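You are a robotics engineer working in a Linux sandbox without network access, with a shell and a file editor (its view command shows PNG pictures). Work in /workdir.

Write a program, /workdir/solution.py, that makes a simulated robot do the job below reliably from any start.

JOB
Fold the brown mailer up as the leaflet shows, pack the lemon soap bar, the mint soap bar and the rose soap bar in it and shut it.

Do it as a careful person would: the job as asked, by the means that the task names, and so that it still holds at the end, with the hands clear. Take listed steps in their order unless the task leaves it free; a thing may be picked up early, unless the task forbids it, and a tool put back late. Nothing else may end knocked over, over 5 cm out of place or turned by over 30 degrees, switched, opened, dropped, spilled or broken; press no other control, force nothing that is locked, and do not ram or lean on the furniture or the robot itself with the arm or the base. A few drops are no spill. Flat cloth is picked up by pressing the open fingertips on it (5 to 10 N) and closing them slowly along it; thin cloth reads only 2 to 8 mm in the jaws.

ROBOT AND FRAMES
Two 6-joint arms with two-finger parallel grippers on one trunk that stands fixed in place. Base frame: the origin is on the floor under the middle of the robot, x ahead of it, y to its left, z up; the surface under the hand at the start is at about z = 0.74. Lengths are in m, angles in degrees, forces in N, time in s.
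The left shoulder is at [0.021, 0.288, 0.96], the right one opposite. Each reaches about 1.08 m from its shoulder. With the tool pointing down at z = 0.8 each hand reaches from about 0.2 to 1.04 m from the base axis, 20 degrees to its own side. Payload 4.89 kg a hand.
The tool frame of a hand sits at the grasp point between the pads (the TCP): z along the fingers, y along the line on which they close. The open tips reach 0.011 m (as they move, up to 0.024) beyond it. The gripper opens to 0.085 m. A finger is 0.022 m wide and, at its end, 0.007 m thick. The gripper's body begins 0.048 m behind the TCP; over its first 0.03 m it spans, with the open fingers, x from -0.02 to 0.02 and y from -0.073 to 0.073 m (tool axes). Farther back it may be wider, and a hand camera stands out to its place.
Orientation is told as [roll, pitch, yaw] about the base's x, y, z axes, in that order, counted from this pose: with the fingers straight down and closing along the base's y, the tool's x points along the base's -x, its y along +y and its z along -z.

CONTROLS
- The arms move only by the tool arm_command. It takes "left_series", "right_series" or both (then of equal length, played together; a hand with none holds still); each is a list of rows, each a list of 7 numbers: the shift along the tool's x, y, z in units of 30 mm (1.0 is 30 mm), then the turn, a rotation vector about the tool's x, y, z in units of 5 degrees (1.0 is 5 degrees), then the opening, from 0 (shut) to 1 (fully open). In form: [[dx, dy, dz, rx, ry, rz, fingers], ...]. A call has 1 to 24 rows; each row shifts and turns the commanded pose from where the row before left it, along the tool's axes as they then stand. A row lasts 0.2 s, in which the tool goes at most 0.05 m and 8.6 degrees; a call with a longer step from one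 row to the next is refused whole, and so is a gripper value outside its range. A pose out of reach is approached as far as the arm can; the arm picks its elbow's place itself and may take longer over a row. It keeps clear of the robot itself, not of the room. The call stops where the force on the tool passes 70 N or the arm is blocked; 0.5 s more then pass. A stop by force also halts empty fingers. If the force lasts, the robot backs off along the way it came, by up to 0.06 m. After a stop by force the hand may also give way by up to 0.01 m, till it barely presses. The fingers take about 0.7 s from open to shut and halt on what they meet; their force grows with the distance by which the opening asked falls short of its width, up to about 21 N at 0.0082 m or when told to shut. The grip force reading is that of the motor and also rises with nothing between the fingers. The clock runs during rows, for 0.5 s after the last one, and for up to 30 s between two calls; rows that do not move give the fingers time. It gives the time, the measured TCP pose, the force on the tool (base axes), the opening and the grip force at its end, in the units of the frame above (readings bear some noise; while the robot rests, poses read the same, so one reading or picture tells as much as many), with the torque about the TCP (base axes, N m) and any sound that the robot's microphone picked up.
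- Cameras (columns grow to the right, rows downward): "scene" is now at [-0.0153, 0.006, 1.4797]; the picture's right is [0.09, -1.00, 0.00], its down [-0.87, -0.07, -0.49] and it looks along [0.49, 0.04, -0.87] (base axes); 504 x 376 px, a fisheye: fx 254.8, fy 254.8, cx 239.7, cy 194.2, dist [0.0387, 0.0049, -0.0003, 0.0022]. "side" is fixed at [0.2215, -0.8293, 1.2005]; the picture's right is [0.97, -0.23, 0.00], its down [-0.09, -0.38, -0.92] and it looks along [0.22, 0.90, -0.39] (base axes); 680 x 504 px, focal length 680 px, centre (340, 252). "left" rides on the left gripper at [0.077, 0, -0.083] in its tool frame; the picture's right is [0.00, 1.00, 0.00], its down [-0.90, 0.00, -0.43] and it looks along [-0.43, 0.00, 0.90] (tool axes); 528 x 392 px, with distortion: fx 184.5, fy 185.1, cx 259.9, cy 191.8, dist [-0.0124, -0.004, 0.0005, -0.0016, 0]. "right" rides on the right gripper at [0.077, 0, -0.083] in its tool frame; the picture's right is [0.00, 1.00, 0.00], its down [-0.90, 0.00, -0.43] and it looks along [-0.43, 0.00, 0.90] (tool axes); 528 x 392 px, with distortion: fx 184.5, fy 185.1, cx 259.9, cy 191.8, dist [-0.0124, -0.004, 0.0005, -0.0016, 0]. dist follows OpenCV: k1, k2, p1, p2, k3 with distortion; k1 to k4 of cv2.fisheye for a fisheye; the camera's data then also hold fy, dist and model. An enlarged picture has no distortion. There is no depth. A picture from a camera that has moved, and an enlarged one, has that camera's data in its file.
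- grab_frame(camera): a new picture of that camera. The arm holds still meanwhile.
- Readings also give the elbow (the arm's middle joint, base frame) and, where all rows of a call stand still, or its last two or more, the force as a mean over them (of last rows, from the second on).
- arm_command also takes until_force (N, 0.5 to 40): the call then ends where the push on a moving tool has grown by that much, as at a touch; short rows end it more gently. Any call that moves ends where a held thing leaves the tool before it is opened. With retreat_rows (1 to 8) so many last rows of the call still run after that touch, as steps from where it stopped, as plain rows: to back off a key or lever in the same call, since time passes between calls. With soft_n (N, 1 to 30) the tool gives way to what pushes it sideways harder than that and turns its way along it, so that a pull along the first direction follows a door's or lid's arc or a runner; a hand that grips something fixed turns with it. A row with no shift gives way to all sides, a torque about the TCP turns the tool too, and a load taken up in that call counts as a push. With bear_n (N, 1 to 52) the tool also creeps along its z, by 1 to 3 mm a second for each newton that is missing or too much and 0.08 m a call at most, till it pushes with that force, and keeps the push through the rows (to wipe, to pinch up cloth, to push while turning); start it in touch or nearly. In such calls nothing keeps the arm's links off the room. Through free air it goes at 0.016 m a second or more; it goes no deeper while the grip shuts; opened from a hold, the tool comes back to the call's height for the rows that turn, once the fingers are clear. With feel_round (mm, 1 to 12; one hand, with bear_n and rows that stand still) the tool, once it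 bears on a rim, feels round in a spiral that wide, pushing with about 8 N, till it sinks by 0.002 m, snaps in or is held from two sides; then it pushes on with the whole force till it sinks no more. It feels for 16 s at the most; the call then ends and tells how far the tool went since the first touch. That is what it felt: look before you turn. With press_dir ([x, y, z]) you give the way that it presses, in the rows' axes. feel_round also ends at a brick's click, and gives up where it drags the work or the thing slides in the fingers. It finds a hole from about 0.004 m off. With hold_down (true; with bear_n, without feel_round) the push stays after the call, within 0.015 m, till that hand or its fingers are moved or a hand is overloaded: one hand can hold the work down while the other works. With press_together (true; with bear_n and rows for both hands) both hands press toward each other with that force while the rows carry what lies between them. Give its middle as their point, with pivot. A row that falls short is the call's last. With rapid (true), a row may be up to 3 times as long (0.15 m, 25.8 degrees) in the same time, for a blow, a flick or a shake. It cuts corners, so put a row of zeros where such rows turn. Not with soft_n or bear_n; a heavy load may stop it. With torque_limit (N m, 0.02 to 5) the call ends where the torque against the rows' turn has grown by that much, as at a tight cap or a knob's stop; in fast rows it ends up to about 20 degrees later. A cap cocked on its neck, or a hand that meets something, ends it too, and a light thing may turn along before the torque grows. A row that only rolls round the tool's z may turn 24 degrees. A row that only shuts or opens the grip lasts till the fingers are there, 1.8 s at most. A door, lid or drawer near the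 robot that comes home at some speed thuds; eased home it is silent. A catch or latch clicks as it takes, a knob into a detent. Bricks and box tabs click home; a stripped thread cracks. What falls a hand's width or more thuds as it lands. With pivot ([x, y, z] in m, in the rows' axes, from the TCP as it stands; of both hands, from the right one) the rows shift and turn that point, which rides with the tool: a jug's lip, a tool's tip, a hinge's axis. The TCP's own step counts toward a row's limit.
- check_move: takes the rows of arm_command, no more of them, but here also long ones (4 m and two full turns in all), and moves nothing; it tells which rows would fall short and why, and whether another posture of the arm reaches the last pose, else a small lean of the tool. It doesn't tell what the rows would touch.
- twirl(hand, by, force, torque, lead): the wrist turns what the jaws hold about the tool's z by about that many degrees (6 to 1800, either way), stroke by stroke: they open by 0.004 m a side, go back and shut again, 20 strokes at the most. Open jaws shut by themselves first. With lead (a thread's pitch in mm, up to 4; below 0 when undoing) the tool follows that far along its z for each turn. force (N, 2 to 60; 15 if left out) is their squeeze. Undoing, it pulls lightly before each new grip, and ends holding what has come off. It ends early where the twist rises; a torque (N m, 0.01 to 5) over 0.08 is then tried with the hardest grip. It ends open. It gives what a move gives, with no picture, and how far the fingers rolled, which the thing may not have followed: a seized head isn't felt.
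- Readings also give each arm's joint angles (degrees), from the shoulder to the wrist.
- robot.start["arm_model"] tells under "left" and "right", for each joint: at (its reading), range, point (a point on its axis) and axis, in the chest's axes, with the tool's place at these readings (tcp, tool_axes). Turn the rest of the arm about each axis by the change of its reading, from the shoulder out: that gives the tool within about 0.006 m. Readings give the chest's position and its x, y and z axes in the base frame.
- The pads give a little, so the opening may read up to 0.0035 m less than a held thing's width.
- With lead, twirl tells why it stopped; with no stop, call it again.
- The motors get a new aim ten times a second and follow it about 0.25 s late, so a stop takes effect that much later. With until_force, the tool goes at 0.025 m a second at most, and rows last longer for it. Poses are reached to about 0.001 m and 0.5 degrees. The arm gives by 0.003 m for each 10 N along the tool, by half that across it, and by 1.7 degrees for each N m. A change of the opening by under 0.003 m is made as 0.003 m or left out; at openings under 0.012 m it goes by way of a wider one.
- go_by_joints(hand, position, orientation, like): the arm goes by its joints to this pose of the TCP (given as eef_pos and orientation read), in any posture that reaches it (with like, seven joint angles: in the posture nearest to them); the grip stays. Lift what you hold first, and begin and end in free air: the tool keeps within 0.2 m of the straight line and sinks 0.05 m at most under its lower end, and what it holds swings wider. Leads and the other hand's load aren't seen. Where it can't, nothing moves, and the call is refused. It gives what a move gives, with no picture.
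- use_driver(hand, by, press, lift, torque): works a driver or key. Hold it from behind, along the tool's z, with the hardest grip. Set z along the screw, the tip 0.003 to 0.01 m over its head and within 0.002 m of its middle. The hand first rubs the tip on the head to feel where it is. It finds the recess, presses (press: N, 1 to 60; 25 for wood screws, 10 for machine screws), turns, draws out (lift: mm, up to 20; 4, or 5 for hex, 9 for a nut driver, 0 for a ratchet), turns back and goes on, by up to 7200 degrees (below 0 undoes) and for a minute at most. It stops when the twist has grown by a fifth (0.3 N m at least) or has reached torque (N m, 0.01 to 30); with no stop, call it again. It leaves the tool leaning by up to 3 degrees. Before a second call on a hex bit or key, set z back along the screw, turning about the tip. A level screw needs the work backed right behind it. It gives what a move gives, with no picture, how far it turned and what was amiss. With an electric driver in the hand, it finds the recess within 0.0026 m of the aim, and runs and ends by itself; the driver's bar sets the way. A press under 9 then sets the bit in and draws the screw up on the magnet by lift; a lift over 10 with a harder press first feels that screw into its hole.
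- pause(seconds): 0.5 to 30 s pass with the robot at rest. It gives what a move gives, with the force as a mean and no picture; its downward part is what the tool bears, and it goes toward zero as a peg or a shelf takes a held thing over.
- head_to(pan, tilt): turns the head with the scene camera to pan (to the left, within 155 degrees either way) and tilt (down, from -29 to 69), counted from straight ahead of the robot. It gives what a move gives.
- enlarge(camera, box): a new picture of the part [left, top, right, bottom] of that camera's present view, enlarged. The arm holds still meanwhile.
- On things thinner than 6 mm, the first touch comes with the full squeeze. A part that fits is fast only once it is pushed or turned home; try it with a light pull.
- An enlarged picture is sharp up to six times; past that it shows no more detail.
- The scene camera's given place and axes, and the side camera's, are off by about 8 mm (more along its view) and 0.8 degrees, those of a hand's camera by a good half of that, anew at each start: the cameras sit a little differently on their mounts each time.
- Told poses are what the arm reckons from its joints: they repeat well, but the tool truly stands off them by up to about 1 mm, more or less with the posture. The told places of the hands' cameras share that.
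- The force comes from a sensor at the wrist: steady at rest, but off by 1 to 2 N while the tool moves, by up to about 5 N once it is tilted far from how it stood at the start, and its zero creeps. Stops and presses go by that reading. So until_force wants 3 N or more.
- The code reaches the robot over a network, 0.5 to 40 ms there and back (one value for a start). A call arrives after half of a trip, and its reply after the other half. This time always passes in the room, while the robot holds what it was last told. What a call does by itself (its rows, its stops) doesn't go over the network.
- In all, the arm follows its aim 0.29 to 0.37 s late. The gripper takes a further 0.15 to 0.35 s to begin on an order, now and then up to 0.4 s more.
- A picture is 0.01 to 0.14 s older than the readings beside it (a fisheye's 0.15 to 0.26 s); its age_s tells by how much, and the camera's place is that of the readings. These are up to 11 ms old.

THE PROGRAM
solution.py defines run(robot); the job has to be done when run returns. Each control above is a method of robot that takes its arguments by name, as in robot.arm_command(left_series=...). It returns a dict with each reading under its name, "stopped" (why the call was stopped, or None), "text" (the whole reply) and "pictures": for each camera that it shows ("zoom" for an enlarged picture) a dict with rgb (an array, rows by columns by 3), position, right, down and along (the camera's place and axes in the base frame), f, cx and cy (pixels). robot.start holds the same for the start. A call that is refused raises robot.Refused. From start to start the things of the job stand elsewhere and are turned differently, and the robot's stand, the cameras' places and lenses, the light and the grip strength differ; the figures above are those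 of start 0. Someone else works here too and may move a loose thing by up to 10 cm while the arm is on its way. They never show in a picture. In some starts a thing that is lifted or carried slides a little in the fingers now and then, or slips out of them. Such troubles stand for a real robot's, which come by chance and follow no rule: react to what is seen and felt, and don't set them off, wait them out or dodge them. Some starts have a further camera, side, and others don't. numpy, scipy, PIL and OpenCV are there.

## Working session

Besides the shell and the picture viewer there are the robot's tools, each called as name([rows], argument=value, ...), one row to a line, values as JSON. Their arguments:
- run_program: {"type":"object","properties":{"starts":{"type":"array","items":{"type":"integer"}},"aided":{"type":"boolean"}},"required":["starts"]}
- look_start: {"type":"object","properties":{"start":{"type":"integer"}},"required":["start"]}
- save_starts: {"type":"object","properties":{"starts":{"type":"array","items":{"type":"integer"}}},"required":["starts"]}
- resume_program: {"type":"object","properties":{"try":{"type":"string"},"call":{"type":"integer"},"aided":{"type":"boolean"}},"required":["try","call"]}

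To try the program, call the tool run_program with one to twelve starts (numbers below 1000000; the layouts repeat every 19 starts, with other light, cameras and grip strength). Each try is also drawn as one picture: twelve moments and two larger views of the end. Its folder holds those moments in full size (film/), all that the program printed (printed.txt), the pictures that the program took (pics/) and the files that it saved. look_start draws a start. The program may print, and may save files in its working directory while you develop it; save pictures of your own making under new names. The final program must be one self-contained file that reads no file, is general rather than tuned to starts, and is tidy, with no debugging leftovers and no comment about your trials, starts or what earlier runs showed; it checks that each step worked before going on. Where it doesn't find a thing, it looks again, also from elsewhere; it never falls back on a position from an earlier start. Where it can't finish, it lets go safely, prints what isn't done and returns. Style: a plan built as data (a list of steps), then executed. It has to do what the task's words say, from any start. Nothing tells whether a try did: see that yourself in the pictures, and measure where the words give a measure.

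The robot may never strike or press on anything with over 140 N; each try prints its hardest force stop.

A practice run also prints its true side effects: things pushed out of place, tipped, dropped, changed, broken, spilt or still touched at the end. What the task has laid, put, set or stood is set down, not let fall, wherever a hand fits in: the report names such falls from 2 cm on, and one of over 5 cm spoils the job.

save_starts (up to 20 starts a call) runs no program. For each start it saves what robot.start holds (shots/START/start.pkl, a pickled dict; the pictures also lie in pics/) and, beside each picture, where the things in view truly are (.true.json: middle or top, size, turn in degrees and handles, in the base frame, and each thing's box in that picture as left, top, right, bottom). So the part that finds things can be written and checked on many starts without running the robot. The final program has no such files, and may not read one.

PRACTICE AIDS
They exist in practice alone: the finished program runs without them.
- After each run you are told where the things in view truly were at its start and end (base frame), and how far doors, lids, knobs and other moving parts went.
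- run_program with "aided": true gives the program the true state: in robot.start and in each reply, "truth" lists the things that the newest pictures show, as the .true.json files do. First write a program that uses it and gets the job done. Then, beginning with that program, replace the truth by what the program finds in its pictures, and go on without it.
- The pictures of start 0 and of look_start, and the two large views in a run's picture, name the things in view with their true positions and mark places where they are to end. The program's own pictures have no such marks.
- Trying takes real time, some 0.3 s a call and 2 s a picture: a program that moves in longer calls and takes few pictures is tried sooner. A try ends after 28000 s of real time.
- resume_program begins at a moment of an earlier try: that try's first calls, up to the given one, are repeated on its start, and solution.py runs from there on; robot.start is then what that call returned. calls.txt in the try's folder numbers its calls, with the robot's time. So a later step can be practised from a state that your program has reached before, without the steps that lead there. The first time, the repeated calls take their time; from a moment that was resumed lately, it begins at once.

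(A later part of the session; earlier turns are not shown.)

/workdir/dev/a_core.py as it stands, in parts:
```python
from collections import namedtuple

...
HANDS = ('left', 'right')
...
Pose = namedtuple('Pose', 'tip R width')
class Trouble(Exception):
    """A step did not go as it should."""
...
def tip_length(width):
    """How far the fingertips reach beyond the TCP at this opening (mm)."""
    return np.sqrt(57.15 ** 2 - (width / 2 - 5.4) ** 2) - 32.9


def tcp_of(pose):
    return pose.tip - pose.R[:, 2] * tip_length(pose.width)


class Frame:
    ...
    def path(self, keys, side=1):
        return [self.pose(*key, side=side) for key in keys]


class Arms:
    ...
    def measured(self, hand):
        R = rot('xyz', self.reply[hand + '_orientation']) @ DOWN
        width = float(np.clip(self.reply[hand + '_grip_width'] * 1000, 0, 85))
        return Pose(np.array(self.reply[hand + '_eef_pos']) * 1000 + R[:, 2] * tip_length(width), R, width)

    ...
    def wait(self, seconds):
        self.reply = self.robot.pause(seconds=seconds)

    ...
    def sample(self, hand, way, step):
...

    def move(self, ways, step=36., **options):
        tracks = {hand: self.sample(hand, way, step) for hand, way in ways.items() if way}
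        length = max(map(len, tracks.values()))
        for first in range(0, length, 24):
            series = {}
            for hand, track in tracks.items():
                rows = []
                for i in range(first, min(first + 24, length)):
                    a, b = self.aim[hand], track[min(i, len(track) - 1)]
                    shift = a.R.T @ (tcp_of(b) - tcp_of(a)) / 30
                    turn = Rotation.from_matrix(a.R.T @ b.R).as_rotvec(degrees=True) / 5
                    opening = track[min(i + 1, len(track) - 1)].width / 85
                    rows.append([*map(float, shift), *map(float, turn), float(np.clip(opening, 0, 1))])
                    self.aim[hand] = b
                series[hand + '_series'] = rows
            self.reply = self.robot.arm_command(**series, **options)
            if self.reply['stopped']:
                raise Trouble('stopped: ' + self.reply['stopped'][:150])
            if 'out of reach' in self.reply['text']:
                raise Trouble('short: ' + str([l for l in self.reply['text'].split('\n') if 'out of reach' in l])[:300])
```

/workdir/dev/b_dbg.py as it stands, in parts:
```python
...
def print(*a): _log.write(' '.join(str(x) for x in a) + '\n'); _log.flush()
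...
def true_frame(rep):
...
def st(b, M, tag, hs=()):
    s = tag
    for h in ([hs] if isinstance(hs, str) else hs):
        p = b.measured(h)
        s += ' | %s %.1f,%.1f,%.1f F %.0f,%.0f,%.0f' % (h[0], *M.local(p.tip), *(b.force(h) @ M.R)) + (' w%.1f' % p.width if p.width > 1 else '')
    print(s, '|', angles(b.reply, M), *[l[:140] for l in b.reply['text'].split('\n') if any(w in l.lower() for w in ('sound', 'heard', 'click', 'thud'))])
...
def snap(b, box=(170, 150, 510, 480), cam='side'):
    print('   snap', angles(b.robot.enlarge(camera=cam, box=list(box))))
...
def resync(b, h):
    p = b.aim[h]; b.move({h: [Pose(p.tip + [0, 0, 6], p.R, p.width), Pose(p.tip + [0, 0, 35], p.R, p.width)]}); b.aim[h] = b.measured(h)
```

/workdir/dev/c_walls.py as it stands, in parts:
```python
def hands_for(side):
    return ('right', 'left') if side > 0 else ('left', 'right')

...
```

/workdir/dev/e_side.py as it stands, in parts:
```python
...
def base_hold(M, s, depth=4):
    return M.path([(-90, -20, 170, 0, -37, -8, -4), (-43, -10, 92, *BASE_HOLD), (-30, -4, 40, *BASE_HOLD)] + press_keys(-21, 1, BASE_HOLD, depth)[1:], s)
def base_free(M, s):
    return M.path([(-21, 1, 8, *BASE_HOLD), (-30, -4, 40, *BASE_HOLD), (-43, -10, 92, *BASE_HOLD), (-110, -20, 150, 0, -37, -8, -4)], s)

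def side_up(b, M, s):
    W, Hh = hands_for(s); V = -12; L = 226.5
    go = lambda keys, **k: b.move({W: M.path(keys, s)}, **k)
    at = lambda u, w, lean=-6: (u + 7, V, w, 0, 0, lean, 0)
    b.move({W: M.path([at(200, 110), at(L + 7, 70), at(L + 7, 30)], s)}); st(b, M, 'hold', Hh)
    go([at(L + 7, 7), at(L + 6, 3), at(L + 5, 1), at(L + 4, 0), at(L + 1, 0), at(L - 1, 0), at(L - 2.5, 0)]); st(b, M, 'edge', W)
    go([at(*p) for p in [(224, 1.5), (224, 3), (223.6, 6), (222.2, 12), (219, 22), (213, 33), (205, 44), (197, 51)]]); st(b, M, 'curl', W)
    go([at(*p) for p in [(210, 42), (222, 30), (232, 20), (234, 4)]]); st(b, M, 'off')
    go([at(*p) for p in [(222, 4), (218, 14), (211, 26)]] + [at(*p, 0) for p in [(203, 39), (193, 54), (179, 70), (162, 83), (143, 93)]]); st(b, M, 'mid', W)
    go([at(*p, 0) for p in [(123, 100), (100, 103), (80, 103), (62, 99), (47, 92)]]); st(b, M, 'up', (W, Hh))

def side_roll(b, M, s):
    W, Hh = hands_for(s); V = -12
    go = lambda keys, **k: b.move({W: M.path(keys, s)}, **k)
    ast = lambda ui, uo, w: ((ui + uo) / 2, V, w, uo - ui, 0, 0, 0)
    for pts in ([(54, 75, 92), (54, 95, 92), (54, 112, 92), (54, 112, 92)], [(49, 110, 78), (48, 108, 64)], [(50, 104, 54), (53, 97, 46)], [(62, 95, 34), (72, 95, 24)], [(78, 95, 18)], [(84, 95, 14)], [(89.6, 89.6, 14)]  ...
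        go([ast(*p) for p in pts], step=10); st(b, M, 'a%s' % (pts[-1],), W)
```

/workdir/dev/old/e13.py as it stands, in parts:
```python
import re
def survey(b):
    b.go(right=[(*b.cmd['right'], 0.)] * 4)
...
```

View /workdir/start0/pics/000_scene.png

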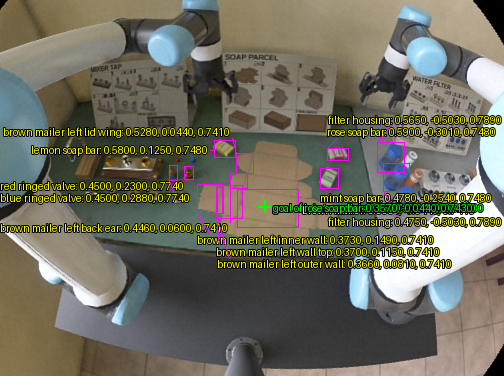

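View /workdir/runs/038_start0/film/11_218s.png

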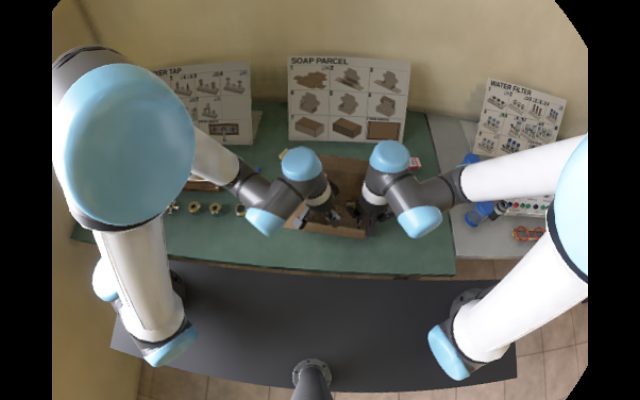

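```bash
cd /workdir; ls dev/old; for r in 024 025 026 027 028 037; do echo == $r; cat runs/${r}_*/log.txt 2>/dev/null| tail -22 | cut -c1-170; done
```

```text
e1.py
e10.py
e11.py
e12.py
e13.py
e14.py
e2.py
e3.py
e4.py
e5.py
e6.py
e7.py
e8.py
e9.py
lib0.py
lib1.py
== 024
STOPPED stopped in row 4 (right hand): the force on the tool passed its limit at 70 N (the readings are from after the
== 025
unheld | l -76.5,-0.5,45.2 F -0.1,-0.4,1.5 w43.9 | r 53.3,-8.8,15.0 F 0.9,-0.4,-0.8 | BW=72 FW=74 LBE=89 LFE=90 LIW=114 LOW=89 LWT=11 M357,-46,741/-96/t0
pinch | l -89.6,0.4,31.8 F -0.7,1.5,5.4 w22.1 | BW=72 FW=74 LBE=90 LFE=90 LIW=124 LOW=90 LWT=34 M358,-40,741/-96/t0
front | l -89.6,0.2,31.7 F 0.2,-2.3,6.9 w20.5 | r 53.5,-90.8,43.3 F 0.6,-0.7,-0.2 | BW=73 FW=74 LBE=90 LFE=90 LIW=123 LOW=90 LWT=37 M358,-41,742/-96/t0
pushed | l -91.0,3.2,31.3 F -3.1,5.9,4.4 w21.6 | r 55.1,-61.5,42.0 F 5.2,-6.1,-1.1 | BW=73 FW=75 LBE=90 LFE=90 LIW=123 LOW=90 LWT=39 M371,-41,742/-90/t0
let go | l -89.5,0.8,31.3 F -1.8,1.7,5.1 w20.0 | r 77.6,-89.8,101.0 F 0.8,0.1,-1.6 | BW=73 FW=75 LBE=90 LFE=90 LIW=122 LOW=90 LWT=39 M361,-42,741/-95/t0
behind | l -89.6,0.6,31.2 F -0.1,-0.4,6.0 w19.6 | r 49.5,109.0,49.3 F -0.8,1.7,1.2 | BW=74 FW=75 LBE=90 LFE=90 LIW=122 LOW=90 LWT=40 M360,-42,742/-95/t0
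pushed | l -89.5,-1.9,31.0 F -2.2,-6.4,7.2 w19.6 | r 50.1,59.5,50.1 F 0.5,5.8,0.2 | BW=74 FW=75 L=16 LBE=90 LFE=90 LIW=123 LOW=90 LWT=42 M347,-41,743/-102/t1
let go | l -89.7,-0.1,30.9 F -1.5,-1.0,5.4 w17.9 | r 48.9,74.8,49.8 F -0.8,1.5,0.8 | BW=74 FW=75 L=12 LBE=90 LFE=90 LIW=123 LOW=90 LWT=42 M353,-42,742/-99/t0
pushed | l -89.9,-2.0,30.9 F -1.9,-5.7,5.4 w17.9 | r 49.9,60.8,50.6 F 2.8,7.4,1.3 | BW=74 FW=75 L=15 LBE=90 LFE=90 LIW=123 LOW=90 LWT=44 M347,-41,742/-102/t0
down15 | l -89.0,0.7,21.1 F -2.7,-0.4,17.0 w21.6 | r 49.3,58.9,49.8 F 0.9,3.3,0.8 | BW=74 FW=76 L=15 LBE=90 LFE=90 LIW=122 LOW=90 LWT=44 M347,-40,742/-103/t0
down11 | l -88.8,1.2,17.2 F -1.9,-0.7,16.4 w21.6 | r 48.9,58.7,49.7 F 0.5,2.2,0.8 | BW=75 FW=76 L=14 LBE=90 LFE=90 LIW=122 LOW=90 LWT=45 M347,-40,742/-103/t0
pinch | l -90.2,1.2,16.2 F -2.9,0.5,14.0 w19.1 | r 48.9,59.0,49.7 F 0.3,2.1,1.5 | BW=75 FW=76 L=14 LBE=90 LFE=90 LIW=123 LOW=90 LWT=48 M347,-40,742/-102/t0
   snap BW=75 FW=76 L=14 LBE=90 LFE=90 LIW=123 LOW=90 LWT=48 M347,-40,742/-102/t0
free | l -179.5,0.5,130.1 F 0.3,-0.5,-0.5 w40.0 | FW=76 L=3 LBE=83 LFE=87 LIW=70 LOW=50 LWT=24 M276,61,791/-113/t73 TF=-6
   snap FW=76 L=3 LBE=83 LFE=87 LIW=70 LOW=50 LWT=24 M276,61,791/-113/t73 TF=-6
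== 026
dwell | l 19.8,14.6,16.9 F -0.6,-0.5,0.3 | FW=11 M356,-44,742/-96/t0 RIW=2
back | M356,-44,742/-96/t0 RIW=2
away | M357,-44,742/-96/t0 RIW=2
f90 | l 39.9,-64.0,49.9 F -1.0,-4.4,1.6 | r 178.5,6.4,5.2 F 1.7,-5.6,47.0 | FW=85 M364,-44,742/-98/t0 RIW=2 RWT=-2
over 162 | l 40.5,-18.9,26.6 F -5.5,-11.9,26.2 | r 178.7,6.9,5.1 F 2.4,-3.6,44.8 | FW=143 LFE=-8 M367,-45,741/-99/t0 RFE=-8 RIW=2 RWT=-2
dwell | l 40.6,-15.7,22.2 F -1.2,-3.0,14.8 | FW=150 LFE=-32 M367,-45,741/-99/t0 RFE=-32 RIW=2 RWT=-2
back | FW=87 LFE=-13 M367,-45,742/-99/t0 RFE=-13 RIW=2 RWT=-2
away | FW=86 LFE=-13 M367,-45,742/-99/t0 RFE=-13
   snap FW=86 LFE=-13 M367,-45,742/-99/t0 RFE=-13
END 75.7
survey 0 0 0.741 0.174
survey 0 10 0.741 0.17
survey 0 20 0.741 0.17
survey 90 0 0.741 0.198
survey 90 15 0.741 0.178
survey 90 25 0.741 0.166
survey 0 0 0.77 0.17
survey 0 0 0.78 0.17
survey 0 0 0.79 0.17
survey 0 0 0.8 0.17
survey 0 0 0.81 ok
SHORT ['left', 'right'] [array([-0.,  0., 29.]), array([-0.,  1., 49.])] ["left hand out of reach, approached as far as the arm can: row 16 (row 16: the arm would meet th
== 027
released | l -191.5,-1.0,67.5 F -0.4,0.2,-1.4 | BW=72 FW=74 LBE=85 LIW=23 LOW=44 M357,-46,741/-96/t0
up | l -104.3,-0.9,78.6 F -1.6,-0.2,-1.0 | BW=72 FW=74 LBE=87 LFE=90 LIW=26 LOW=83 LWT=3 M357,-46,741/-96/t0
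(84.5, 81.3, 15) | l -90.9,-1.2,79.3 F -2.3,0.9,-0.6 | BW=72 FW=74 LBE=96 LFE=97 LIW=26 LOW=92 LWT=4 M357,-46,741/-96/t0
(79, 77, 10) | l -85.6,-1.0,77.0 F -2.7,-1.0,2.6 | BW=72 FW=74 LBE=106 LFE=108 LIW=31 LOW=95 LWT=8 M357,-46,741/-96/t0
(76.5, 73, 5) | l -82.6,-0.8,75.4 F -2.5,-0.9,6.5 | BW=72 FW=74 LBE=109 LFE=112 LIW=39 LOW=96 LWT=13 M357,-46,741/-96/t0
(75, 70, 0) | l -80.8,-0.7,73.4 F -1.0,-2.2,8.8 | BW=71 FW=73 LBE=108 LFE=112 LIW=46 LOW=96 LWT=20 M357,-46,741/-96/t0
(75, 67, 0) | l -80.7,-0.6,71.2 F 0.3,-1.8,9.2 | BW=71 FW=73 LBE=102 LFE=104 LIW=45 LOW=94 LWT=36 M357,-46,741/-96/t0
(75, 64, 0) | l -80.8,-0.7,68.7 F 0.7,-1.5,10.8 | BW=71 FW=73 LBE=100 LFE=101 LIW=36 LOW=93 LWT=55 M358,-46,741/-96/t0
(75, 61, 0) | l -80.8,-0.8,68.1 F 0.3,-3.5,18.0 | BW=71 FW=73 LBE=101 LFE=102 LIW=36 LOW=93 LWT=58 M358,-46,741/-96/t0
dwell | l -80.6,-0.4,67.5 F 0.4,-3.0,16.5 | BW=71 FW=73 LBE=101 LFE=103 LIW=36 LOW=92 LWT=63 M358,-46,741/-96/t0
   snap BW=71 FW=73 LBE=101 LFE=103 LIW=36 LOW=92 LWT=63 M358,-46,741/-96/t0
released | l -156.6,-0.8,89.3 F 0.4,-0.6,-0.9 | BW=71 FW=73 LBE=85 LIW=24 LOW=53 LWT=32 M358,-46,741/-96/t0
== 028
edge pre 4.0 | l -28.1,-125.2,1.1 F -1.3,-9.2,2.9 | M451,-130,741/-90/t0
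f5 6.6 pre 6.6 lifted | l -28.5,-113.9,33.3 F -2.2,-13.3,2.1 | FW=30 M454,-130,741/-90/t0
   L now 61.2
off | FW=11 M454,-130,741/-90/t0
from 138.2 dwell [5] | l -27.9,-26.1,32.7 F -5.5,-10.7,8.3 | FW=139 LFE=-8 M454,-130,741/-90/t0 RFE=-8
   rest 80.3
from 138.7 dwell [10] | l -28.1,-26.3,32.2 F -5.6,-9.6,8.2 | FW=139 LFE=-8 M454,-130,741/-90/t0 RFE=-8
   rest 82.6
from 138.8 dwell [30] | l -28.2,-25.7,32.2 F -4.1,-8.9,8.7 | FW=139 LFE=-8 M455,-130,741/-90/t0 RFE=-8
   rest 82.6
from 138.6 dwell [30, 30] | l -27.9,-26.0,31.3 F -4.1,-9.1,6.4 | FW=139 LFE=-9 M455,-130,741/-90/t0 RFE=-9
   rest 82.8
   rest 82.8
   rest 82.8
later 82.8
out to 82.8 rest 82.6
out to 74.9 rest 74.7
out to 67.1 rest 67.0
in to 85.2 rest 82.8
in to 89.3 rest 82.8
in to 100.6 rest 82.9
== 037
front up | r 60.5,-61.0,52.1 F 0,-1,-1 | FW=93 M0.3,0.0/-0.0
back up | r 40.3,57.4,51.0 F -1,1,2 | BW=92 FW=89 L=0 TF=-2
done | BW=88
ALL BW=88 FW=89 LBE=85 LFE=98 LLW=24 RBE=88 RFE=95 RLW=27 TF=-2
204.6
hold | l -20.7,0.0,5.0 F -4,0,25 | 
edge | r 232.9,-11.0,0.7 F 6,2,4 | 
curl | r 206.5,-11.4,52.3 F 8,-1,7 | RIW=44 RWT=9
off | RIW=18 RWT=0
mid | r 149.7,-11.1,93.2 F 2,1,0 | M-4.1,-0.5/-0.1 RIW=46 ROW=37 RWT=14
up | r 54.1,-11.1,91.9 F 1,0,2 | l -22.2,-1.0,5.0 F -8,-2,26 | BW=72 RBE=89 RIW=52 RLW=63 ROW=89
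a(54, 112, 92) | r 83.0,-11.1,92.6 F -0,-0,1 w58.9 | M0.0,0.0/0.0 RBE=90 ROW=90 RWT=12
a(48, 108, 64) | r 78.2,-11.2,64.3 F 1,0,1 w61.6 | RIW=87 RWT=13
a(53, 97, 46) | r 75.2,-11.1,45.6 F 1,1,2 w43.9 | RBE=89 RIW=113 ROW=88 RWT=12
a(72, 95, 24) | r 82.2,-10.8,26.7 F -3,0,9 w24.8 | RBE=90 RFE=93 RIW=125 ROW=90 RWT=32
a(78, 95, 18) | r 84.5,-10.5,22.1 F -4,-1,12 w20.0 | RFE=92 RIW=123 RWT=42
a(84, 95, 14) | r 87.6,-10.4,18.4 F -4,-1,13 w14.5 | RFE=90 RWT=50
a(89.6, 89.6, 14) | r 89.7,-10.3,17.0 F 3,2,11 w9.9 | BW=71 RWT=56
   snap 
   snap 
ALL BW=71 FW=89 LBE=85 LFE=98 LLW=24 RBE=90 RFE=90 RIW=123 RLW=63 ROW=90 RWT=56 TF=-2
END 227.5
```

```bash
cd /workdir; python3 - <<'E'
s=open('dev/a_core.py').read()
i=s.index('    def move(self, ways')
s=s[:i]+'''    def play(self, tracks, options):
        series = {}
        for hand, track in tracks.items():
            rows = []
            for i, b in enumerate(track[:24]):
                a = self.aim[hand]
                shift = a.R.T @ (tcp_of(b) - tcp_of(a)) / 30
                turn = Rotation.from_matrix(a.R.T @ b.R).as_rotvec(degrees=True) / 5
                opening = track[min(i + 1, len(track) - 1)].width / 85
                rows.append([*map(float, shift), *map(float, turn), float(np.clip(opening, 0, 1))])
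                self.aim[hand] = b
            series[hand + '_series'] = rows
        self.reply = self.robot.arm_command(**series, **options)

    def move(self, ways, step=36., carrying=False, **options):
        tracks = {hand: self.sample(hand, way, step) for hand, way in ways.items() if way}
        for _ in range(40):
            length = max(map(len, tracks.values()))
            tracks = {hand: track + track[-1:] * (length - len(track)) for hand, track in tracks.items()}
            self.play(tracks, options)
            stopped, done = self.reply['stopped'], 24
            if stopped:
                wanted, self.aim = self.aim, {hand: self.measured(hand) for hand in HANDS}
                if carrying or 'left the tool' not in stopped:
                    raise Trouble('stopped: ' + stopped[:150])
                print('   (', stopped[:60], ')')
                row = re.search(r'row (\\d+)', stopped)
                done = min(int(row.group(1)) if row else length, length) - 1
                tracks = {hand: self.sample(hand, tracks[hand][done:] if hand in tracks else [wanted[hand]], step) for hand in HANDS}
                continue
            if 'out of reach' in self.reply['text']:
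                raise Trouble('short: ' + str([l for l in self.reply['text'].split('\\n') if 'out of reach' in l])[:300])
            if length <= done:
                return
            tracks = {hand: track[done:] for hand, track in tracks.items()}
        raise Trouble('the hands keep being stopped')
'''
s=s.replace('from collections import namedtuple','import re\nfrom collections import namedtuple')
open('dev/a_core.py','w').write(s)
E
cat > dev/x.py <<'E'
def main(b):
    M = true_frame(b.reply); st(b, M, 'start')
    resync(b, 'left'); b.move({'left': base_hold(M, 1)[2:]}); st(b, M, 'hold', 'left')
    side_up(b, M, 1); side_roll(b, true_frame(b.reply), 1); snap(b, (130, 130, 400, 360), 'right'); snap(b, (150, 150, 500, 480))
    b.wait(3); st(b, M, 'wait', HANDS)
E
dev/mk
```

```text
(no output)
```

resume_program(try="038_start0", call=52, aided=true)

```text
start 0: the program ran to its end; ended at 229 s after 19 calls; force stops 0; side effects: parcel is still touched; parcel right side is still touched; parcel right inner is still touched; picture: runs/039_start0/film.png
truly, at the start (base frame, m): brown mailer middle [0.353, -0.044, 0.741], turned -96.0 degrees; lemon soap bar middle [0.58, 0.125, 0.748], turned -33.0 degrees; brown mailer inside top [0.357, -0.044, 0.743], turned -96.0 degrees; mint soap bar middle [0.478, -0.254, 0.748], turned 62.0 degrees; rose soap bar middle [0.59, -0.301, 0.748], turned -170.0 degrees; filter housing middle [0.565, -0.503, 0.789], turned -90.0 degrees; blue button middle [0.52, 0.23, 0.747], turned -90.0 degrees; red ringed valve middle [0.45, 0.23, 0.774], turned -90.0 degrees; brown mailer left lid wing middle [0.528, 0.044, 0.741], turned to 0.0 degrees (shut 90.0, open 0.0); filter housing middle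 [0.475, -0.503, 0.789], turned -90.0 degrees; brown mailer left back ear middle [0.446, 0.06, 0.741], turned to 0.0 degrees (shut 90.0, open 0.0); red button middle [0.52, 0.288, 0.747], turned -90.0 degrees; blue ringed valve middle [0.45, 0.288, 0.774], turned -90.0 degrees; brown mailer left inner wall middle [0.373, 0.149, 0.741], turned to -0.0 degrees (shut 90.0, open 0.0); brown mailer left wall top middle [0.37, 0.115, 0.741], turned to -0.0 degrees (shut 90.0, open 0.0); brown mailer left outer wall middle [0.366, 0.081, 0.741], turned to -0.0 degrees (shut 90.0, open 0.0)
truly, at the end (base frame, m): brown mailer middle [0.356, -0.041, 0.741], turned -96.0 degrees; lemon soap bar middle [0.58, 0.125, 0.748], turned -33.0 degrees; brown mailer inside top [0.36, -0.041, 0.743], turned -96.0 degrees; mint soap bar middle [0.478, -0.254, 0.748], turned 62.0 degrees; rose soap bar middle [0.59, -0.301, 0.748], turned -170.0 degrees; brown mailer right inner wall middle [0.347, -0.127, 0.777], turned to 120.4 degrees (shut 90.0, open 0.0); brown mailer right outer wall middle [0.346, -0.133, 0.773], turned to 90.4 degrees (shut 90.0, open 0.0); brown mailer right front ear middle [0.318, -0.127, 0.772], turned to 89.9 degrees (shut 90.0, open 0.0); brown mailer right wall top middle [0.347, -0.13, 0.806], turned to 59.2 degrees (shut 90.0, open 0.0); brown mailer right back ear middle [0.377, -0.133, 0.772], turned to 89.9 degrees (shut 90.0, open 0.0); brown mailer front wall middle [0.304, -0.035, 0.773], turned to 89.2 degrees (shut 90.0, open 0.0); brown mailer back wall middle [0.408, -0.046, 0.773], turned to 87.9 degrees (shut 90.0, open 0.0); brown mailer left front ear middle [0.336, 0.052, 0.772], turned to 90.5 degrees (shut 90.0, open 0.0); brown mailer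 left back ear middle [0.395, 0.045, 0.772], turned to 92.7 degrees (shut 90.0, open 0.0); brown mailer right lid wing middle [0.4, -0.151, 0.854], turned to 0.3 degrees (shut 90.0, open 0.0); brown mailer left outer wall middle [0.369, 0.084, 0.742], turned to 0.8 degrees (shut 90.0, open 0.0)
truly, parts that move: brown mailer left lid wing turns from 90 (shut) to 0 (open) degrees: 0 at the start, 0 to 0.3 on the way, 0.3 at the end; brown mailer left back ear turns from 90 (shut) to 0 (open) degrees: 0 at the start, -12.5 to 156.5 on the way, 92.7 at the end; brown mailer left inner wall turns from 90 (shut) to 0 (open) degrees: -0 at the start, -0 to -0 on the way, -0 at the end; brown mailer left wall top turns from 90 (shut) to 0 (open) degrees: -0 at the start, -0 to 0.3 on the way, 0.3 at the end; brown mailer left outer wall turns from 90 (shut) to 0 (open) degrees: -0 at the start, -0 to 0.8 on the way, 0.8 at the end; brown mailer right inner wall turns from 90 (shut) to 0 (open) degrees: 0.5 at the start, 0.3 to 135.6 on the way, 120.4 at the end; brown mailer right wall top turns from 90 (shut) to 0 (open) degrees: -0.5 at the start, -0.5 to 59.2 on the way, 59.2 at the end; brown mailer right outer wall turns from 90 (shut) to 0 (open) degrees: -0 at the start, -0.1 to 90.4 on the way, 90.4 at the end
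```

```bash
cd /workdir; dev/l; dev/m
```

```text
runs/039_start0
start | BW=88 FW=89 LBE=93 LFE=91 M0.0,0.0/0.0 RBE=94 RFE=90
hold | l -21.0,1.3,5.1 F -3,-4,22 | 
hold | l -21.1,1.4,5.1 F -3,-4,23 | 
edge | r 232.6,-11.9,0.9 F 4,1,1 | 
curl | r 205.9,-12.6,53.3 F 7,-1,6 | RIW=42 RWT=11
off | RIW=17 RWT=-0
mid | r 150.3,-12.1,94.0 F 1,1,1 | M-5.0,0.4/-0.2 RIW=51 ROW=33 RWT=14
up | r 53.8,-12.3,92.5 F 0,0,2 | l -22.5,1.8,5.0 F -7,-2,23 | RIW=60 ROW=83
a(54, 112, 92) | r 82.9,-12.0,92.9 F -0,0,1 w58.0 | M-0.3,-0.0/0.0 RIW=57 ROW=88 RWT=11
a(48, 108, 64) | r 77.8,-12.7,64.9 F 0,1,1 w61.2 | RIW=87 ROW=90 RWT=12
a(53, 97, 46) | r 75.1,-12.4,47.2 F 0,0,1 w44.4 | RIW=112 ROW=89
   ( stopped in row 4 (right hand): the held thing left the tool; )
a(72, 95, 24) | r 83.2,-11.7,26.8 F -0,-1,6 w22.3 | M0.2,-0.1/-0.4 RBE=90 RIW=135 ROW=90 RWT=23
a(78, 95, 18) | r 85.4,-11.1,21.0 F -0,1,5 w18.4 | RIW=129 RWT=38
a(84, 95, 14) | r 88.3,-11.4,17.3 F -1,1,5 w12.9 | RIW=124 RWT=51
a(89.6, 89.6, 14) | r 90.0,-11.4,15.1 F 2,1,2 w9.2 | RIW=121 RWT=58
   snap 
   snap 
wait | l -21.5,2.0,5.1 F -5,-2,25 | r 85.3,-11.3,15.0 F 2,1,1 w9.2 | M-4.2,0.3/-0.6 RIW=120 RWT=59
ALL BW=88 FW=89 LBE=93 LFE=91 RBE=90 RFE=90 RIW=120 ROW=90 RWT=59
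END 229.3
71 229.3 s pause
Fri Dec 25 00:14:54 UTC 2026
```

View /workdir/pics/m.png

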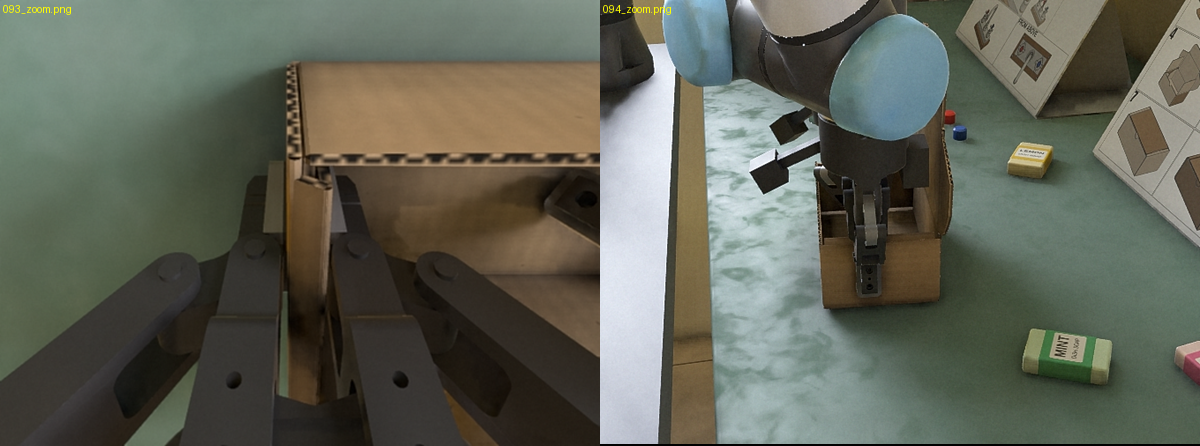

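```bash
cd /workdir; cat > dev/x.py <<'E'
def main(b):
    M = true_frame(b.reply); st(b, M, 'start', HANDS)
    p = b.aim['right']; p = Pose(p.tip + p.R[:, 2] * (tip_length(0) - tip_length(p.width)), p.R, 0); b.aim['right'] = p
    for d in (2, 4, 6, 8, 10, 12):
        b.move({'right': [Pose(p.tip - [0, 0, d], p.R, 0)] * 2}); st(b, M, 'down %d' % d, 'right')
    snap(b, (130, 130, 400, 360), 'right')
    b.move({'right': [Pose(p.tip - [0, 0, 4], p.R, 0), Pose(p.tip - [0, 0, 4], p.R, 14)] + [Pose(p.tip - [0, 0, 4], p.R, 14)] * 3}); st(b, M, 'open', 'right')
    b.move({'right': [Pose(p.tip - [0, 0, 0], p.R, 22)] * 3}); st(b, M, 'open', 'right')
    snap(b, (130, 130, 400, 360), 'right')
E
dev/mk
```

```text
(no output)
```

resume_program(try="039_start0", call=71, aided=true)

```text
start 0: the program ran to its end; ended at 238 s after 10 calls; force stops 0; side effects: parcel is still touched; parcel right inner is still touched; picture: runs/040_start0/film.png
truly, at the start (base frame, m): brown mailer middle [0.353, -0.044, 0.741], turned -96.0 degrees; lemon soap bar middle [0.58, 0.125, 0.748], turned -33.0 degrees; brown mailer inside top [0.357, -0.044, 0.743], turned -96.0 degrees; mint soap bar middle [0.478, -0.254, 0.748], turned 62.0 degrees; rose soap bar middle [0.59, -0.301, 0.748], turned -170.0 degrees; filter housing middle [0.565, -0.503, 0.789], turned -90.0 degrees; blue button middle [0.52, 0.23, 0.747], turned -90.0 degrees; red ringed valve middle [0.45, 0.23, 0.774], turned -90.0 degrees; brown mailer left lid wing middle [0.528, 0.044, 0.741], turned to 0.0 degrees (shut 90.0, open 0.0); filter housing middle [0.475, -0.503, 0.789], turned -90.0 degrees; brown mailer left back ear middle [0.446, 0.06, 0.741], turned to 0.0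 degrees (shut 90.0, open 0.0); red button middle [0.52, 0.288, 0.747], turned -90.0 degrees; blue ringed valve middle [0.45, 0.288, 0.774], turned -90.0 degrees; brown mailer left inner wall middle [0.373, 0.149, 0.741], turned to -0.0 degrees (shut 90.0, open 0.0); brown mailer left wall top middle [0.37, 0.115, 0.741], turned to -0.0 degrees (shut 90.0, open 0.0); brown mailer left outer wall middle [0.366, 0.081, 0.741], turned to -0.0 degrees (shut 90.0, open 0.0)
truly, at the end (base frame, m): brown mailer middle [0.356, -0.041, 0.741], turned -96.0 degrees; lemon soap bar middle [0.58, 0.125, 0.748], turned -33.0 degrees; brown mailer inside top [0.36, -0.041, 0.743], turned -96.0 degrees; mint soap bar middle [0.478, -0.254, 0.748], turned 62.0 degrees; rose soap bar middle [0.59, -0.301, 0.748], turned -170.0 degrees; brown mailer right inner wall middle [0.348, -0.123, 0.778], turned to 119.5 degrees (shut 90.0, open 0.0); brown mailer right outer wall middle [0.347, -0.133, 0.773], turned to 90.0 degrees (shut 90.0, open 0.0); brown mailer right front ear middle [0.318, -0.127, 0.772], turned to 89.5 degrees (shut 90.0, open 0.0); brown mailer right wall top middle [0.347, -0.131, 0.807], turned to 51.2 degrees (shut 90.0, open 0.0); brown mailer right back ear middle [0.377, -0.133, 0.772], turned to 89.5 degrees (shut 90.0, open 0.0); brown mailer front wall middle [0.304, -0.035, 0.773], turned to 89.2 degrees (shut 90.0, open 0.0); brown mailer back wall middle [0.408, -0.046, 0.773], turned to 87.9 degrees (shut 90.0, open 0.0); brown mailer left front ear middle [0.336, 0.052, 0.772], turned to 90.5 degrees (shut 90.0, open 0.0); brown mailer left back ear middle [0.395, 0.045, 0.772], turned to 92.7 degrees (shut 90.0, open 0.0); brown mailer right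 lid wing middle [0.4, -0.151, 0.854], turned to 0.3 degrees (shut 90.0, open 0.0); brown mailer left outer wall middle [0.369, 0.084, 0.742], turned to 0.8 degrees (shut 90.0, open 0.0)
truly, parts that move: brown mailer left lid wing turns from 90 (shut) to 0 (open) degrees: 0 at the start, 0 to 0.3 on the way, 0.3 at the end; brown mailer left back ear turns from 90 (shut) to 0 (open) degrees: 0 at the start, 0 to 92.8 on the way, 92.7 at the end; brown mailer left inner wall turns from 90 (shut) to 0 (open) degrees: -0 at the start, -0 to -0 on the way, -0 at the end; brown mailer left wall top turns from 90 (shut) to 0 (open) degrees: -0 at the start, -0 to -0 on the way, -0 at the end; brown mailer left outer wall turns from 90 (shut) to 0 (open) degrees: -0 at the start, -0 to 0.8 on the way, 0.8 at the end; brown mailer front wall turns from 90 (shut) to 0 (open) degrees: 89.2 at the start, 89.1 to 89.2 on the way, 89.2 at the end; brown mailer back wall turns from 90 (shut) to 0 (open) degrees: 87.9 at the start, 87.7 to 87.9 on the way, 87.9 at the end; brown mailer left front ear turns from 90 (shut) to 0 (open) degrees: 90.7 at the start, 90.5 to 90.7 on the way, 90.5 at the end
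```

```bash
cd /workdir; dev/l; dev/m
```

```text
runs/040_start0
start | l -17.4,1.8,5.1 F -5,-2,25 | r 89.6,-10.8,15.1 F 2,1,1 w9.2 | BW=88 FW=89 LBE=93 LFE=90 M0.0,0.0/0.0 RBE=90 RFE=90 RIW=120 ROW=90 RWT=59
down 2 | r 89.7,-10.8,15.1 F 5,1,9 w9.2 | 
down 4 | r 89.6,-10.8,15.0 F 6,-0,14 w9.2 | 
down 6 | r 89.6,-10.8,15.0 F 7,-1,18 w9.2 | RIW=119 RWT=60
down 8 | r 89.6,-10.7,14.7 F 7,-2,23 w9.2 | 
down 10 | r 89.5,-10.3,12.2 F 7,-1,24 w9.2 | RIW=118 RWT=61
down 12 | r 89.6,-10.2,10.1 F 8,-2,23 w9.2 | 
   snap 
open | r 88.8,-10.9,10.9 F -1,0,0 w14.5 | RIW=121 RWT=55
open | r 88.3,-11.2,14.1 F -1,-0,-1 w22.1 | RIW=120 RWT=51
   snap 
ALL BW=88 FW=89 LBE=93 LFE=90 RBE=90 RFE=90 RIW=120 ROW=90 RWT=51
END 238.2
81 238.2 s enlarge
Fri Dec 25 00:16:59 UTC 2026
```

```bash
cd /workdir; cat > dev/x.py <<'E'
def main(b):
    M = true_frame(b.reply); st(b, M, 'start', HANDS); s = 1; W = 'right'
    p = b.aim['right']; p = Pose(p.tip + p.R[:, 2] * (tip_length(0) - tip_length(p.width)), p.R, 0); b.aim['right'] = p
    go = lambda keys, **k: b.move({W: M.path(keys, s)}, **k)
    go([(89, -11, 15, 14, 0, 0, 0)] * 3 + [(89, 18, 24, 14, 0, 0, -30)], step=10); st(b, M, 'leant', W)
    for w, g in ((20, 11), (17, 11), (14, 11), (12, 11), (10, 11), (8, 11), (6, 11), (6, 8), (6, 0), (4, 0)):
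        go([(89.4, 18, w, g, 0, 0, -30)] * 2); st(b, M, 'down %d' % w, 'right')
    snap(b, (130, 130, 400, 360), 'right')
    go([(89, 18, 12, 14, 0, 0, -30)] * 3); st(b, M, 'open', 'right')
    go([(89, 18, 20, 22, 0, 0, -30)] * 3); st(b, M, 'open', 'right')
    snap(b, (130, 130, 400, 360), 'right')
E
dev/mk
```

```text
(no output)
```

resume_program(try="039_start0", call=71, aided=true)

```text
start 0: the program ran to its end; ended at 245 s after 15 calls; force stops 0; side effects: parcel is still touched; picture: runs/041_start0/film.png
truly, at the start (base frame, m): brown mailer middle [0.353, -0.044, 0.741], turned -96.0 degrees; lemon soap bar middle [0.58, 0.125, 0.748], turned -33.0 degrees; brown mailer inside top [0.357, -0.044, 0.743], turned -96.0 degrees; mint soap bar middle [0.478, -0.254, 0.748], turned 62.0 degrees; rose soap bar middle [0.59, -0.301, 0.748], turned -170.0 degrees; filter housing middle [0.565, -0.503, 0.789], turned -90.0 degrees; blue button middle [0.52, 0.23, 0.747], turned -90.0 degrees; red ringed valve middle [0.45, 0.23, 0.774], turned -90.0 degrees; brown mailer left lid wing middle [0.528, 0.044, 0.741], turned to 0.0 degrees (shut 90.0, open 0.0); filter housing middle [0.475, -0.503, 0.789], turned -90.0 degrees; brown mailer left back ear middle [0.446, 0.06, 0.741], turned to 0.0 degrees (shut 90.0, open 0.0); red button middle [0.52, 0.288, 0.747], turned -90.0 degrees; blue ringed valve middle [0.45, 0.288, 0.774], turned -90.0 degrees; brown mailer left inner wall middle [0.373, 0.149, 0.741], turned to -0.0 degrees (shut 90.0, open 0.0); brown mailer left wall top middle [0.37, 0.115, 0.741], turned to -0.0 degrees (shut 90.0, open 0.0); brown mailer left outer wall middle [0.366, 0.081, 0.741], turned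 to -0.0 degrees (shut 90.0, open 0.0)
truly, at the end (base frame, m): brown mailer middle [0.356, -0.041, 0.741], turned -96.0 degrees; lemon soap bar middle [0.58, 0.125, 0.748], turned -33.0 degrees; brown mailer inside top [0.36, -0.041, 0.743], turned -96.0 degrees; mint soap bar middle [0.478, -0.254, 0.748], turned 62.0 degrees; rose soap bar middle [0.59, -0.301, 0.748], turned -170.0 degrees; brown mailer right inner wall middle [0.347, -0.127, 0.775], turned to 99.3 degrees (shut 90.0, open 0.0); brown mailer right outer wall middle [0.347, -0.134, 0.773], turned to 89.6 degrees (shut 90.0, open 0.0); brown mailer right wall top middle [0.347, -0.131, 0.805], turned to 79.9 degrees (shut 90.0, open 0.0); brown mailer right front ear middle [0.318, -0.128, 0.772], turned to 89.4 degrees (shut 90.0, open 0.0); brown mailer front wall middle [0.304, -0.036, 0.773], turned to 89.2 degrees (shut 90.0, open 0.0); brown mailer back wall middle [0.408, -0.046, 0.773], turned to 88.4 degrees (shut 90.0, open 0.0); brown mailer left front ear middle [0.336, 0.051, 0.772], turned to 90.5 degrees (shut 90.0, open 0.0); brown mailer left back ear middle [0.394, 0.045, 0.772], turned to 92.6 degrees (shut 90.0, open 0.0); brown mailer right lid wing middle [0.399, -0.151, 0.854], turned to 0.3 degrees (shut 90.0, open 0.0); brown mailer left outer wall middle [0.369, 0.084, 0.742], turned to 0.8 degrees (shut 90.0, open 0.0); brown mailer lid middle [0.41, -0.046, 0.854], turned to 0.3 degrees (shut 90.0, open 0.0)
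truly, parts that move: brown mailer left lid wing turns from 90 (shut) to 0 (open) degrees: 0 at the start, 0 to 0 on the way, 0 at the end; brown mailer left back ear turns from 90 (shut) to 0 (open) degrees: 0 at the start, 0 to 92.7 on the way, 92.6 at the end; brown mailer left inner wall turns from 90 (shut) to 0 (open) degrees: -0 at the start, -0 to -0 on the way, -0 at the end; brown mailer left wall top turns from 90 (shut) to 0 (open) degrees: -0 at the start, -0 to -0 on the way, -0 at the end; brown mailer left outer wall turns from 90 (shut) to 0 (open) degrees: -0 at the start, -0 to 0.8 on the way, 0.8 at the end; brown mailer right inner wall turns from 90 (shut) to 0 (open) degrees: 120.4 at the start, 99.3 to 124.4 on the way, 99.3 at the end; brown mailer right outer wall turns from 90 (shut) to 0 (open) degrees: 90.4 at the start, 89.6 to 90.5 on the way, 89.6 at the end; brown mailer right front ear turns from 90 (shut) to 0 (open) degrees: 89.9 at the start, 89.4 to 90.1 on the way, 89.4 at the end
```

```bash
cd /workdir; dev/l; dev/m
```

```text
runs/041_start0
start | l -17.4,1.8,5.1 F -5,-2,25 | r 89.6,-10.8,15.1 F 2,1,1 w9.2 | BW=88 FW=89 LBE=93 LFE=90 M0.0,0.0/0.0 RFE=90 RIW=120 ROW=90 RWT=59
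leant | r 88.0,17.2,24.2 F -0,-2,-1 w14.7 | RIW=124 RWT=49
down 20 | r 88.3,18.1,20.3 F 1,-0,1 w12.0 | RIW=122 RWT=54
down 17 | r 88.2,17.5,16.4 F 2,-1,1 w12.0 | 
down 14 | r 88.4,17.3,14.2 F 3,-1,1 w12.0 | RWT=55
down 12 | r 88.4,17.6,12.2 F 3,-2,3 w12.0 | RIW=121
down 10 | r 88.4,17.5,11.8 F 3,0,7 w12.0 | 
down 8 | r 88.4,17.4,11.0 F 2,1,11 w12.0 | RIW=114 RWT=64
down 6 | r 88.3,17.2,10.0 F 3,-0,16 w12.0 | RIW=108 RWT=70
down 6 | r 88.7,17.2,9.9 F 5,0,14 w11.5 | 
down 6 | r 89.9,17.1,9.9 F 4,6,1 w9.7 | RIW=110
down 4 | r 89.8,16.9,8.8 F 4,5,6 w9.7 | RIW=100 RWT=80 heard: click
   snap RBE=90
open | r 88.7,17.2,11.4 F 2,-1,-2 w13.6 | 
open | r 88.3,17.7,19.2 F 3,-1,-2 w21.6 | 
   snap 
ALL BW=88 FW=89 LBE=93 LFE=90 RBE=90 RFE=90 RIW=100 ROW=90 RWT=80
END 244.9
86 244.9 s enlarge
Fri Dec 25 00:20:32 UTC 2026
```

```bash
cd /workdir; python3 - <<'E'
s=open('dev/e_side.py').read()
i=s.index('def side_roll')
s=s[:i]+'''def side_roll(b, M, s):
    W, Hh = hands_for(s)
    go = lambda keys, **k: b.move({W: M.path(keys, s)}, **k)
    ast = lambda ui, uo, w, t: ((ui + uo) / 2, -12 + 30 * t, w, uo - ui, 0, 0, -30 * t)
    go([ast(*p) for p in [(54, 75, 92, 0), (54, 95, 92, 0), (54, 112, 92, 0), (54, 112, 92, 0), (49, 110, 78, .2), (48, 108, 66, .4), (50, 104, 56, .6), (53, 98, 48, .8)]], step=10); st(b, M, 'astride', W)
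    go([ast(*p) for p in [(62, 96, 38, 1), (72, 96, 30, 1), (78, 96, 24, 1), (83, 96, 20, 1)]], step=10); st(b, M, 'in', W)
    go([ast(*p) for p in [(83.5, 95.5, 12, 1), (83.5, 95.5, 8, 1)]], step=4); st(b, M, 'press', W)
    go([ast(89.6, 89.6, 7, 1)] * 3); st(b, M, 'pinch', W)
    go([ast(89.6, 89.6, 0, 1)] * 2, step=2); st(b, M, 'home', W)
    go([ast(89.6, 89.6, 9, 1)] + [ast(79, 100, 12, 1)] * 3 + [ast(79, 100, 50, .6), ast(79, 100, 90, 0), ast(100, 120, 130, 0)]); st(b, M, 'free', W)
'''
s=s.replace("go([at(*p) for p in [(222, 4), (218, 14), (211, 26)]] + [at(*p, 0) for p in [(203, 39), (193, 54), (179, 70), (162, 83), (143, 93)]]); st(b, M, 'mid', W)",
"""for p in [(222, 4, -6), (218, 14, -6), (211, 26, -6), (203, 39, 0), (193, 54, 0), (179, 70, 0), (162, 83, 0), (143, 93, 0)]: go([at(*p)]); st(b, M, str(p), W)""")
open('dev/e_side.py','w').write(s)
E
cat > dev/x.py <<'E'
def main(b):
    M = true_frame(b.reply); st(b, M, 'start')
    resync(b, 'left'); b.move({'left': base_hold(M, 1)[2:]}); st(b, M, 'hold', 'left')
    side_up(b, M, 1); side_roll(b, M, 1)
    M = true_frame(b.reply)
    b.move({'left': base_free(M, 1) + M.path([(-175, -10, 140, 0, 0, -5, 0)])})
    b.move({'right': base_hold(M, -1)}); M = true_frame(b.reply); st(b, M, 'hold', 'right')
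    side_up(b, M, -1); side_roll(b, M, -1)
    b.move({'right': base_free(M, -1) + M.path([(175, -10, 140, 0, 0, 5, 0)])}); st(b, M, 'done', HANDS)
    snap(b, (150, 150, 500, 480)); snap(b, (170, 110, 370, 260), 'scene')
E
dev/mk
```

```text
(no output)
```

resume_program(try="038_start0", call=52, aided=true)

```text
start 0: the program ran to its end; ended at 268 s after 45 calls; force stops 0; side effects: none; picture: runs/042_start0/film.png
truly, at the start (base frame, m): brown mailer middle [0.353, -0.044, 0.741], turned -96.0 degrees; lemon soap bar middle [0.58, 0.125, 0.748], turned -33.0 degrees; brown mailer inside top [0.357, -0.044, 0.743], turned -96.0 degrees; mint soap bar middle [0.478, -0.254, 0.748], turned 62.0 degrees; rose soap bar middle [0.59, -0.301, 0.748], turned -170.0 degrees; filter housing middle [0.565, -0.503, 0.789], turned -90.0 degrees; blue button middle [0.52, 0.23, 0.747], turned -90.0 degrees; red ringed valve middle [0.45, 0.23, 0.774], turned -90.0 degrees; brown mailer left lid wing middle [0.528, 0.044, 0.741], turned to 0.0 degrees (shut 90.0, open 0.0); filter housing middle [0.475, -0.503, 0.789], turned -90.0 degrees; brown mailer left back ear middle [0.446, 0.06, 0.741], turned to 0.0 degrees (shut 90.0, open 0.0); red button middle [0.52, 0.288, 0.747], turned -90.0 degrees; blue ringed valve middle [0.45, 0.288, 0.774], turned -90.0 degrees; brown mailer left inner wall middle [0.373, 0.149, 0.741], turned to -0.0 degrees (shut 90.0, open 0.0); brown mailer left wall top middle [0.37, 0.115, 0.741], turned to -0.0 degrees (shut 90.0, open 0.0); brown mailer left outer wall middle [0.366, 0.081, 0.741], turned to -0.0 degrees (shut 90.0, open 0.0)
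truly, at the end (base frame, m): brown mailer middle [0.357, -0.043, 0.741], turned -95.0 degrees; lemon soap bar middle [0.58, 0.125, 0.748], turned -33.0 degrees; brown mailer inside top [0.361, -0.043, 0.743], turned -95.0 degrees; mint soap bar middle [0.478, -0.254, 0.748], turned 62.0 degrees; rose soap bar middle [0.59, -0.301, 0.748], turned -170.0 degrees; brown mailer left lid wing middle [0.422, 0.056, 0.854], turned to 0.3 degrees (shut 90.0, open 0.0); brown mailer left inner wall middle [0.367, 0.062, 0.81], turned to 70.2 degrees (shut 90.0, open 0.0); brown mailer left wall top middle [0.369, 0.09, 0.794], turned to 34.9 degrees (shut 90.0, open 0.0); brown mailer right lid wing middle [0.402, -0.153, 0.854], turned to 0.3 degrees (shut 90.0, open 0.0); brown mailer left front ear middle [0.336, 0.05, 0.772], turned to 88.8 degrees (shut 90.0, open 0.0); brown mailer left outer wall middle [0.367, 0.07, 0.766], turned to 50.9 degrees (shut 90.0, open 0.0); brown mailer left back ear middle [0.395, 0.044, 0.772], turned to 88.9 degrees (shut 90.0, open 0.0); brown mailer lid middle [0.412, -0.048, 0.854], turned to 0.3 degrees (shut 90.0, open 0.0); brown mailer tuck flap middle [0.415, -0.048, 0.932], turned to -0.9 degrees (shut 90.0, open 0.0); brown mailer right inner wall middle [0.339, -0.233, 0.759], turned to 22.2 degrees (shut 90.0, open 0.0); brown mailer right front ear middle [0.319, -0.131, 0.772], turned to 87.6 degrees (shut 90.0, open 0.0)
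truly, parts that move: brown mailer left lid wing turns from 90 (shut) to 0 (open) degrees: 0 at the start, 0 to 0.3 on the way, 0.3 at the end; brown mailer left back ear turns from 90 (shut) to 0 (open) degrees: 0 at the start, 0 to 93.5 on the way, 88.9 at the end; brown mailer left inner wall turns from 90 (shut) to 0 (open) degrees: -0 at the start, -0 to 123.7 on the way, 70.2 at the end; brown mailer left wall top turns from 90 (shut) to 0 (open) degrees: -0 at the start, -0.4 to 68.4 on the way, 34.9 at the end; brown mailer left outer wall turns from 90 (shut) to 0 (open) degrees: -0 at the start, -0.1 to 90.5 on the way, 50.9 at the end; brown mailer front wall turns from 90 (shut) to 0 (open) degrees: 89.2 at the start, 89 to 89.2 on the way, 89 at the end; brown mailer back wall turns from 90 (shut) to 0 (open) degrees: 87.9 at the start, 87.6 to 88.4 on the way, 87.9 at the end; brown mailer left front ear turns from 90 (shut) to 0 (open) degrees: 90.7 at the start, 88.8 to 90.7 on the way, 88.8 at the end
```

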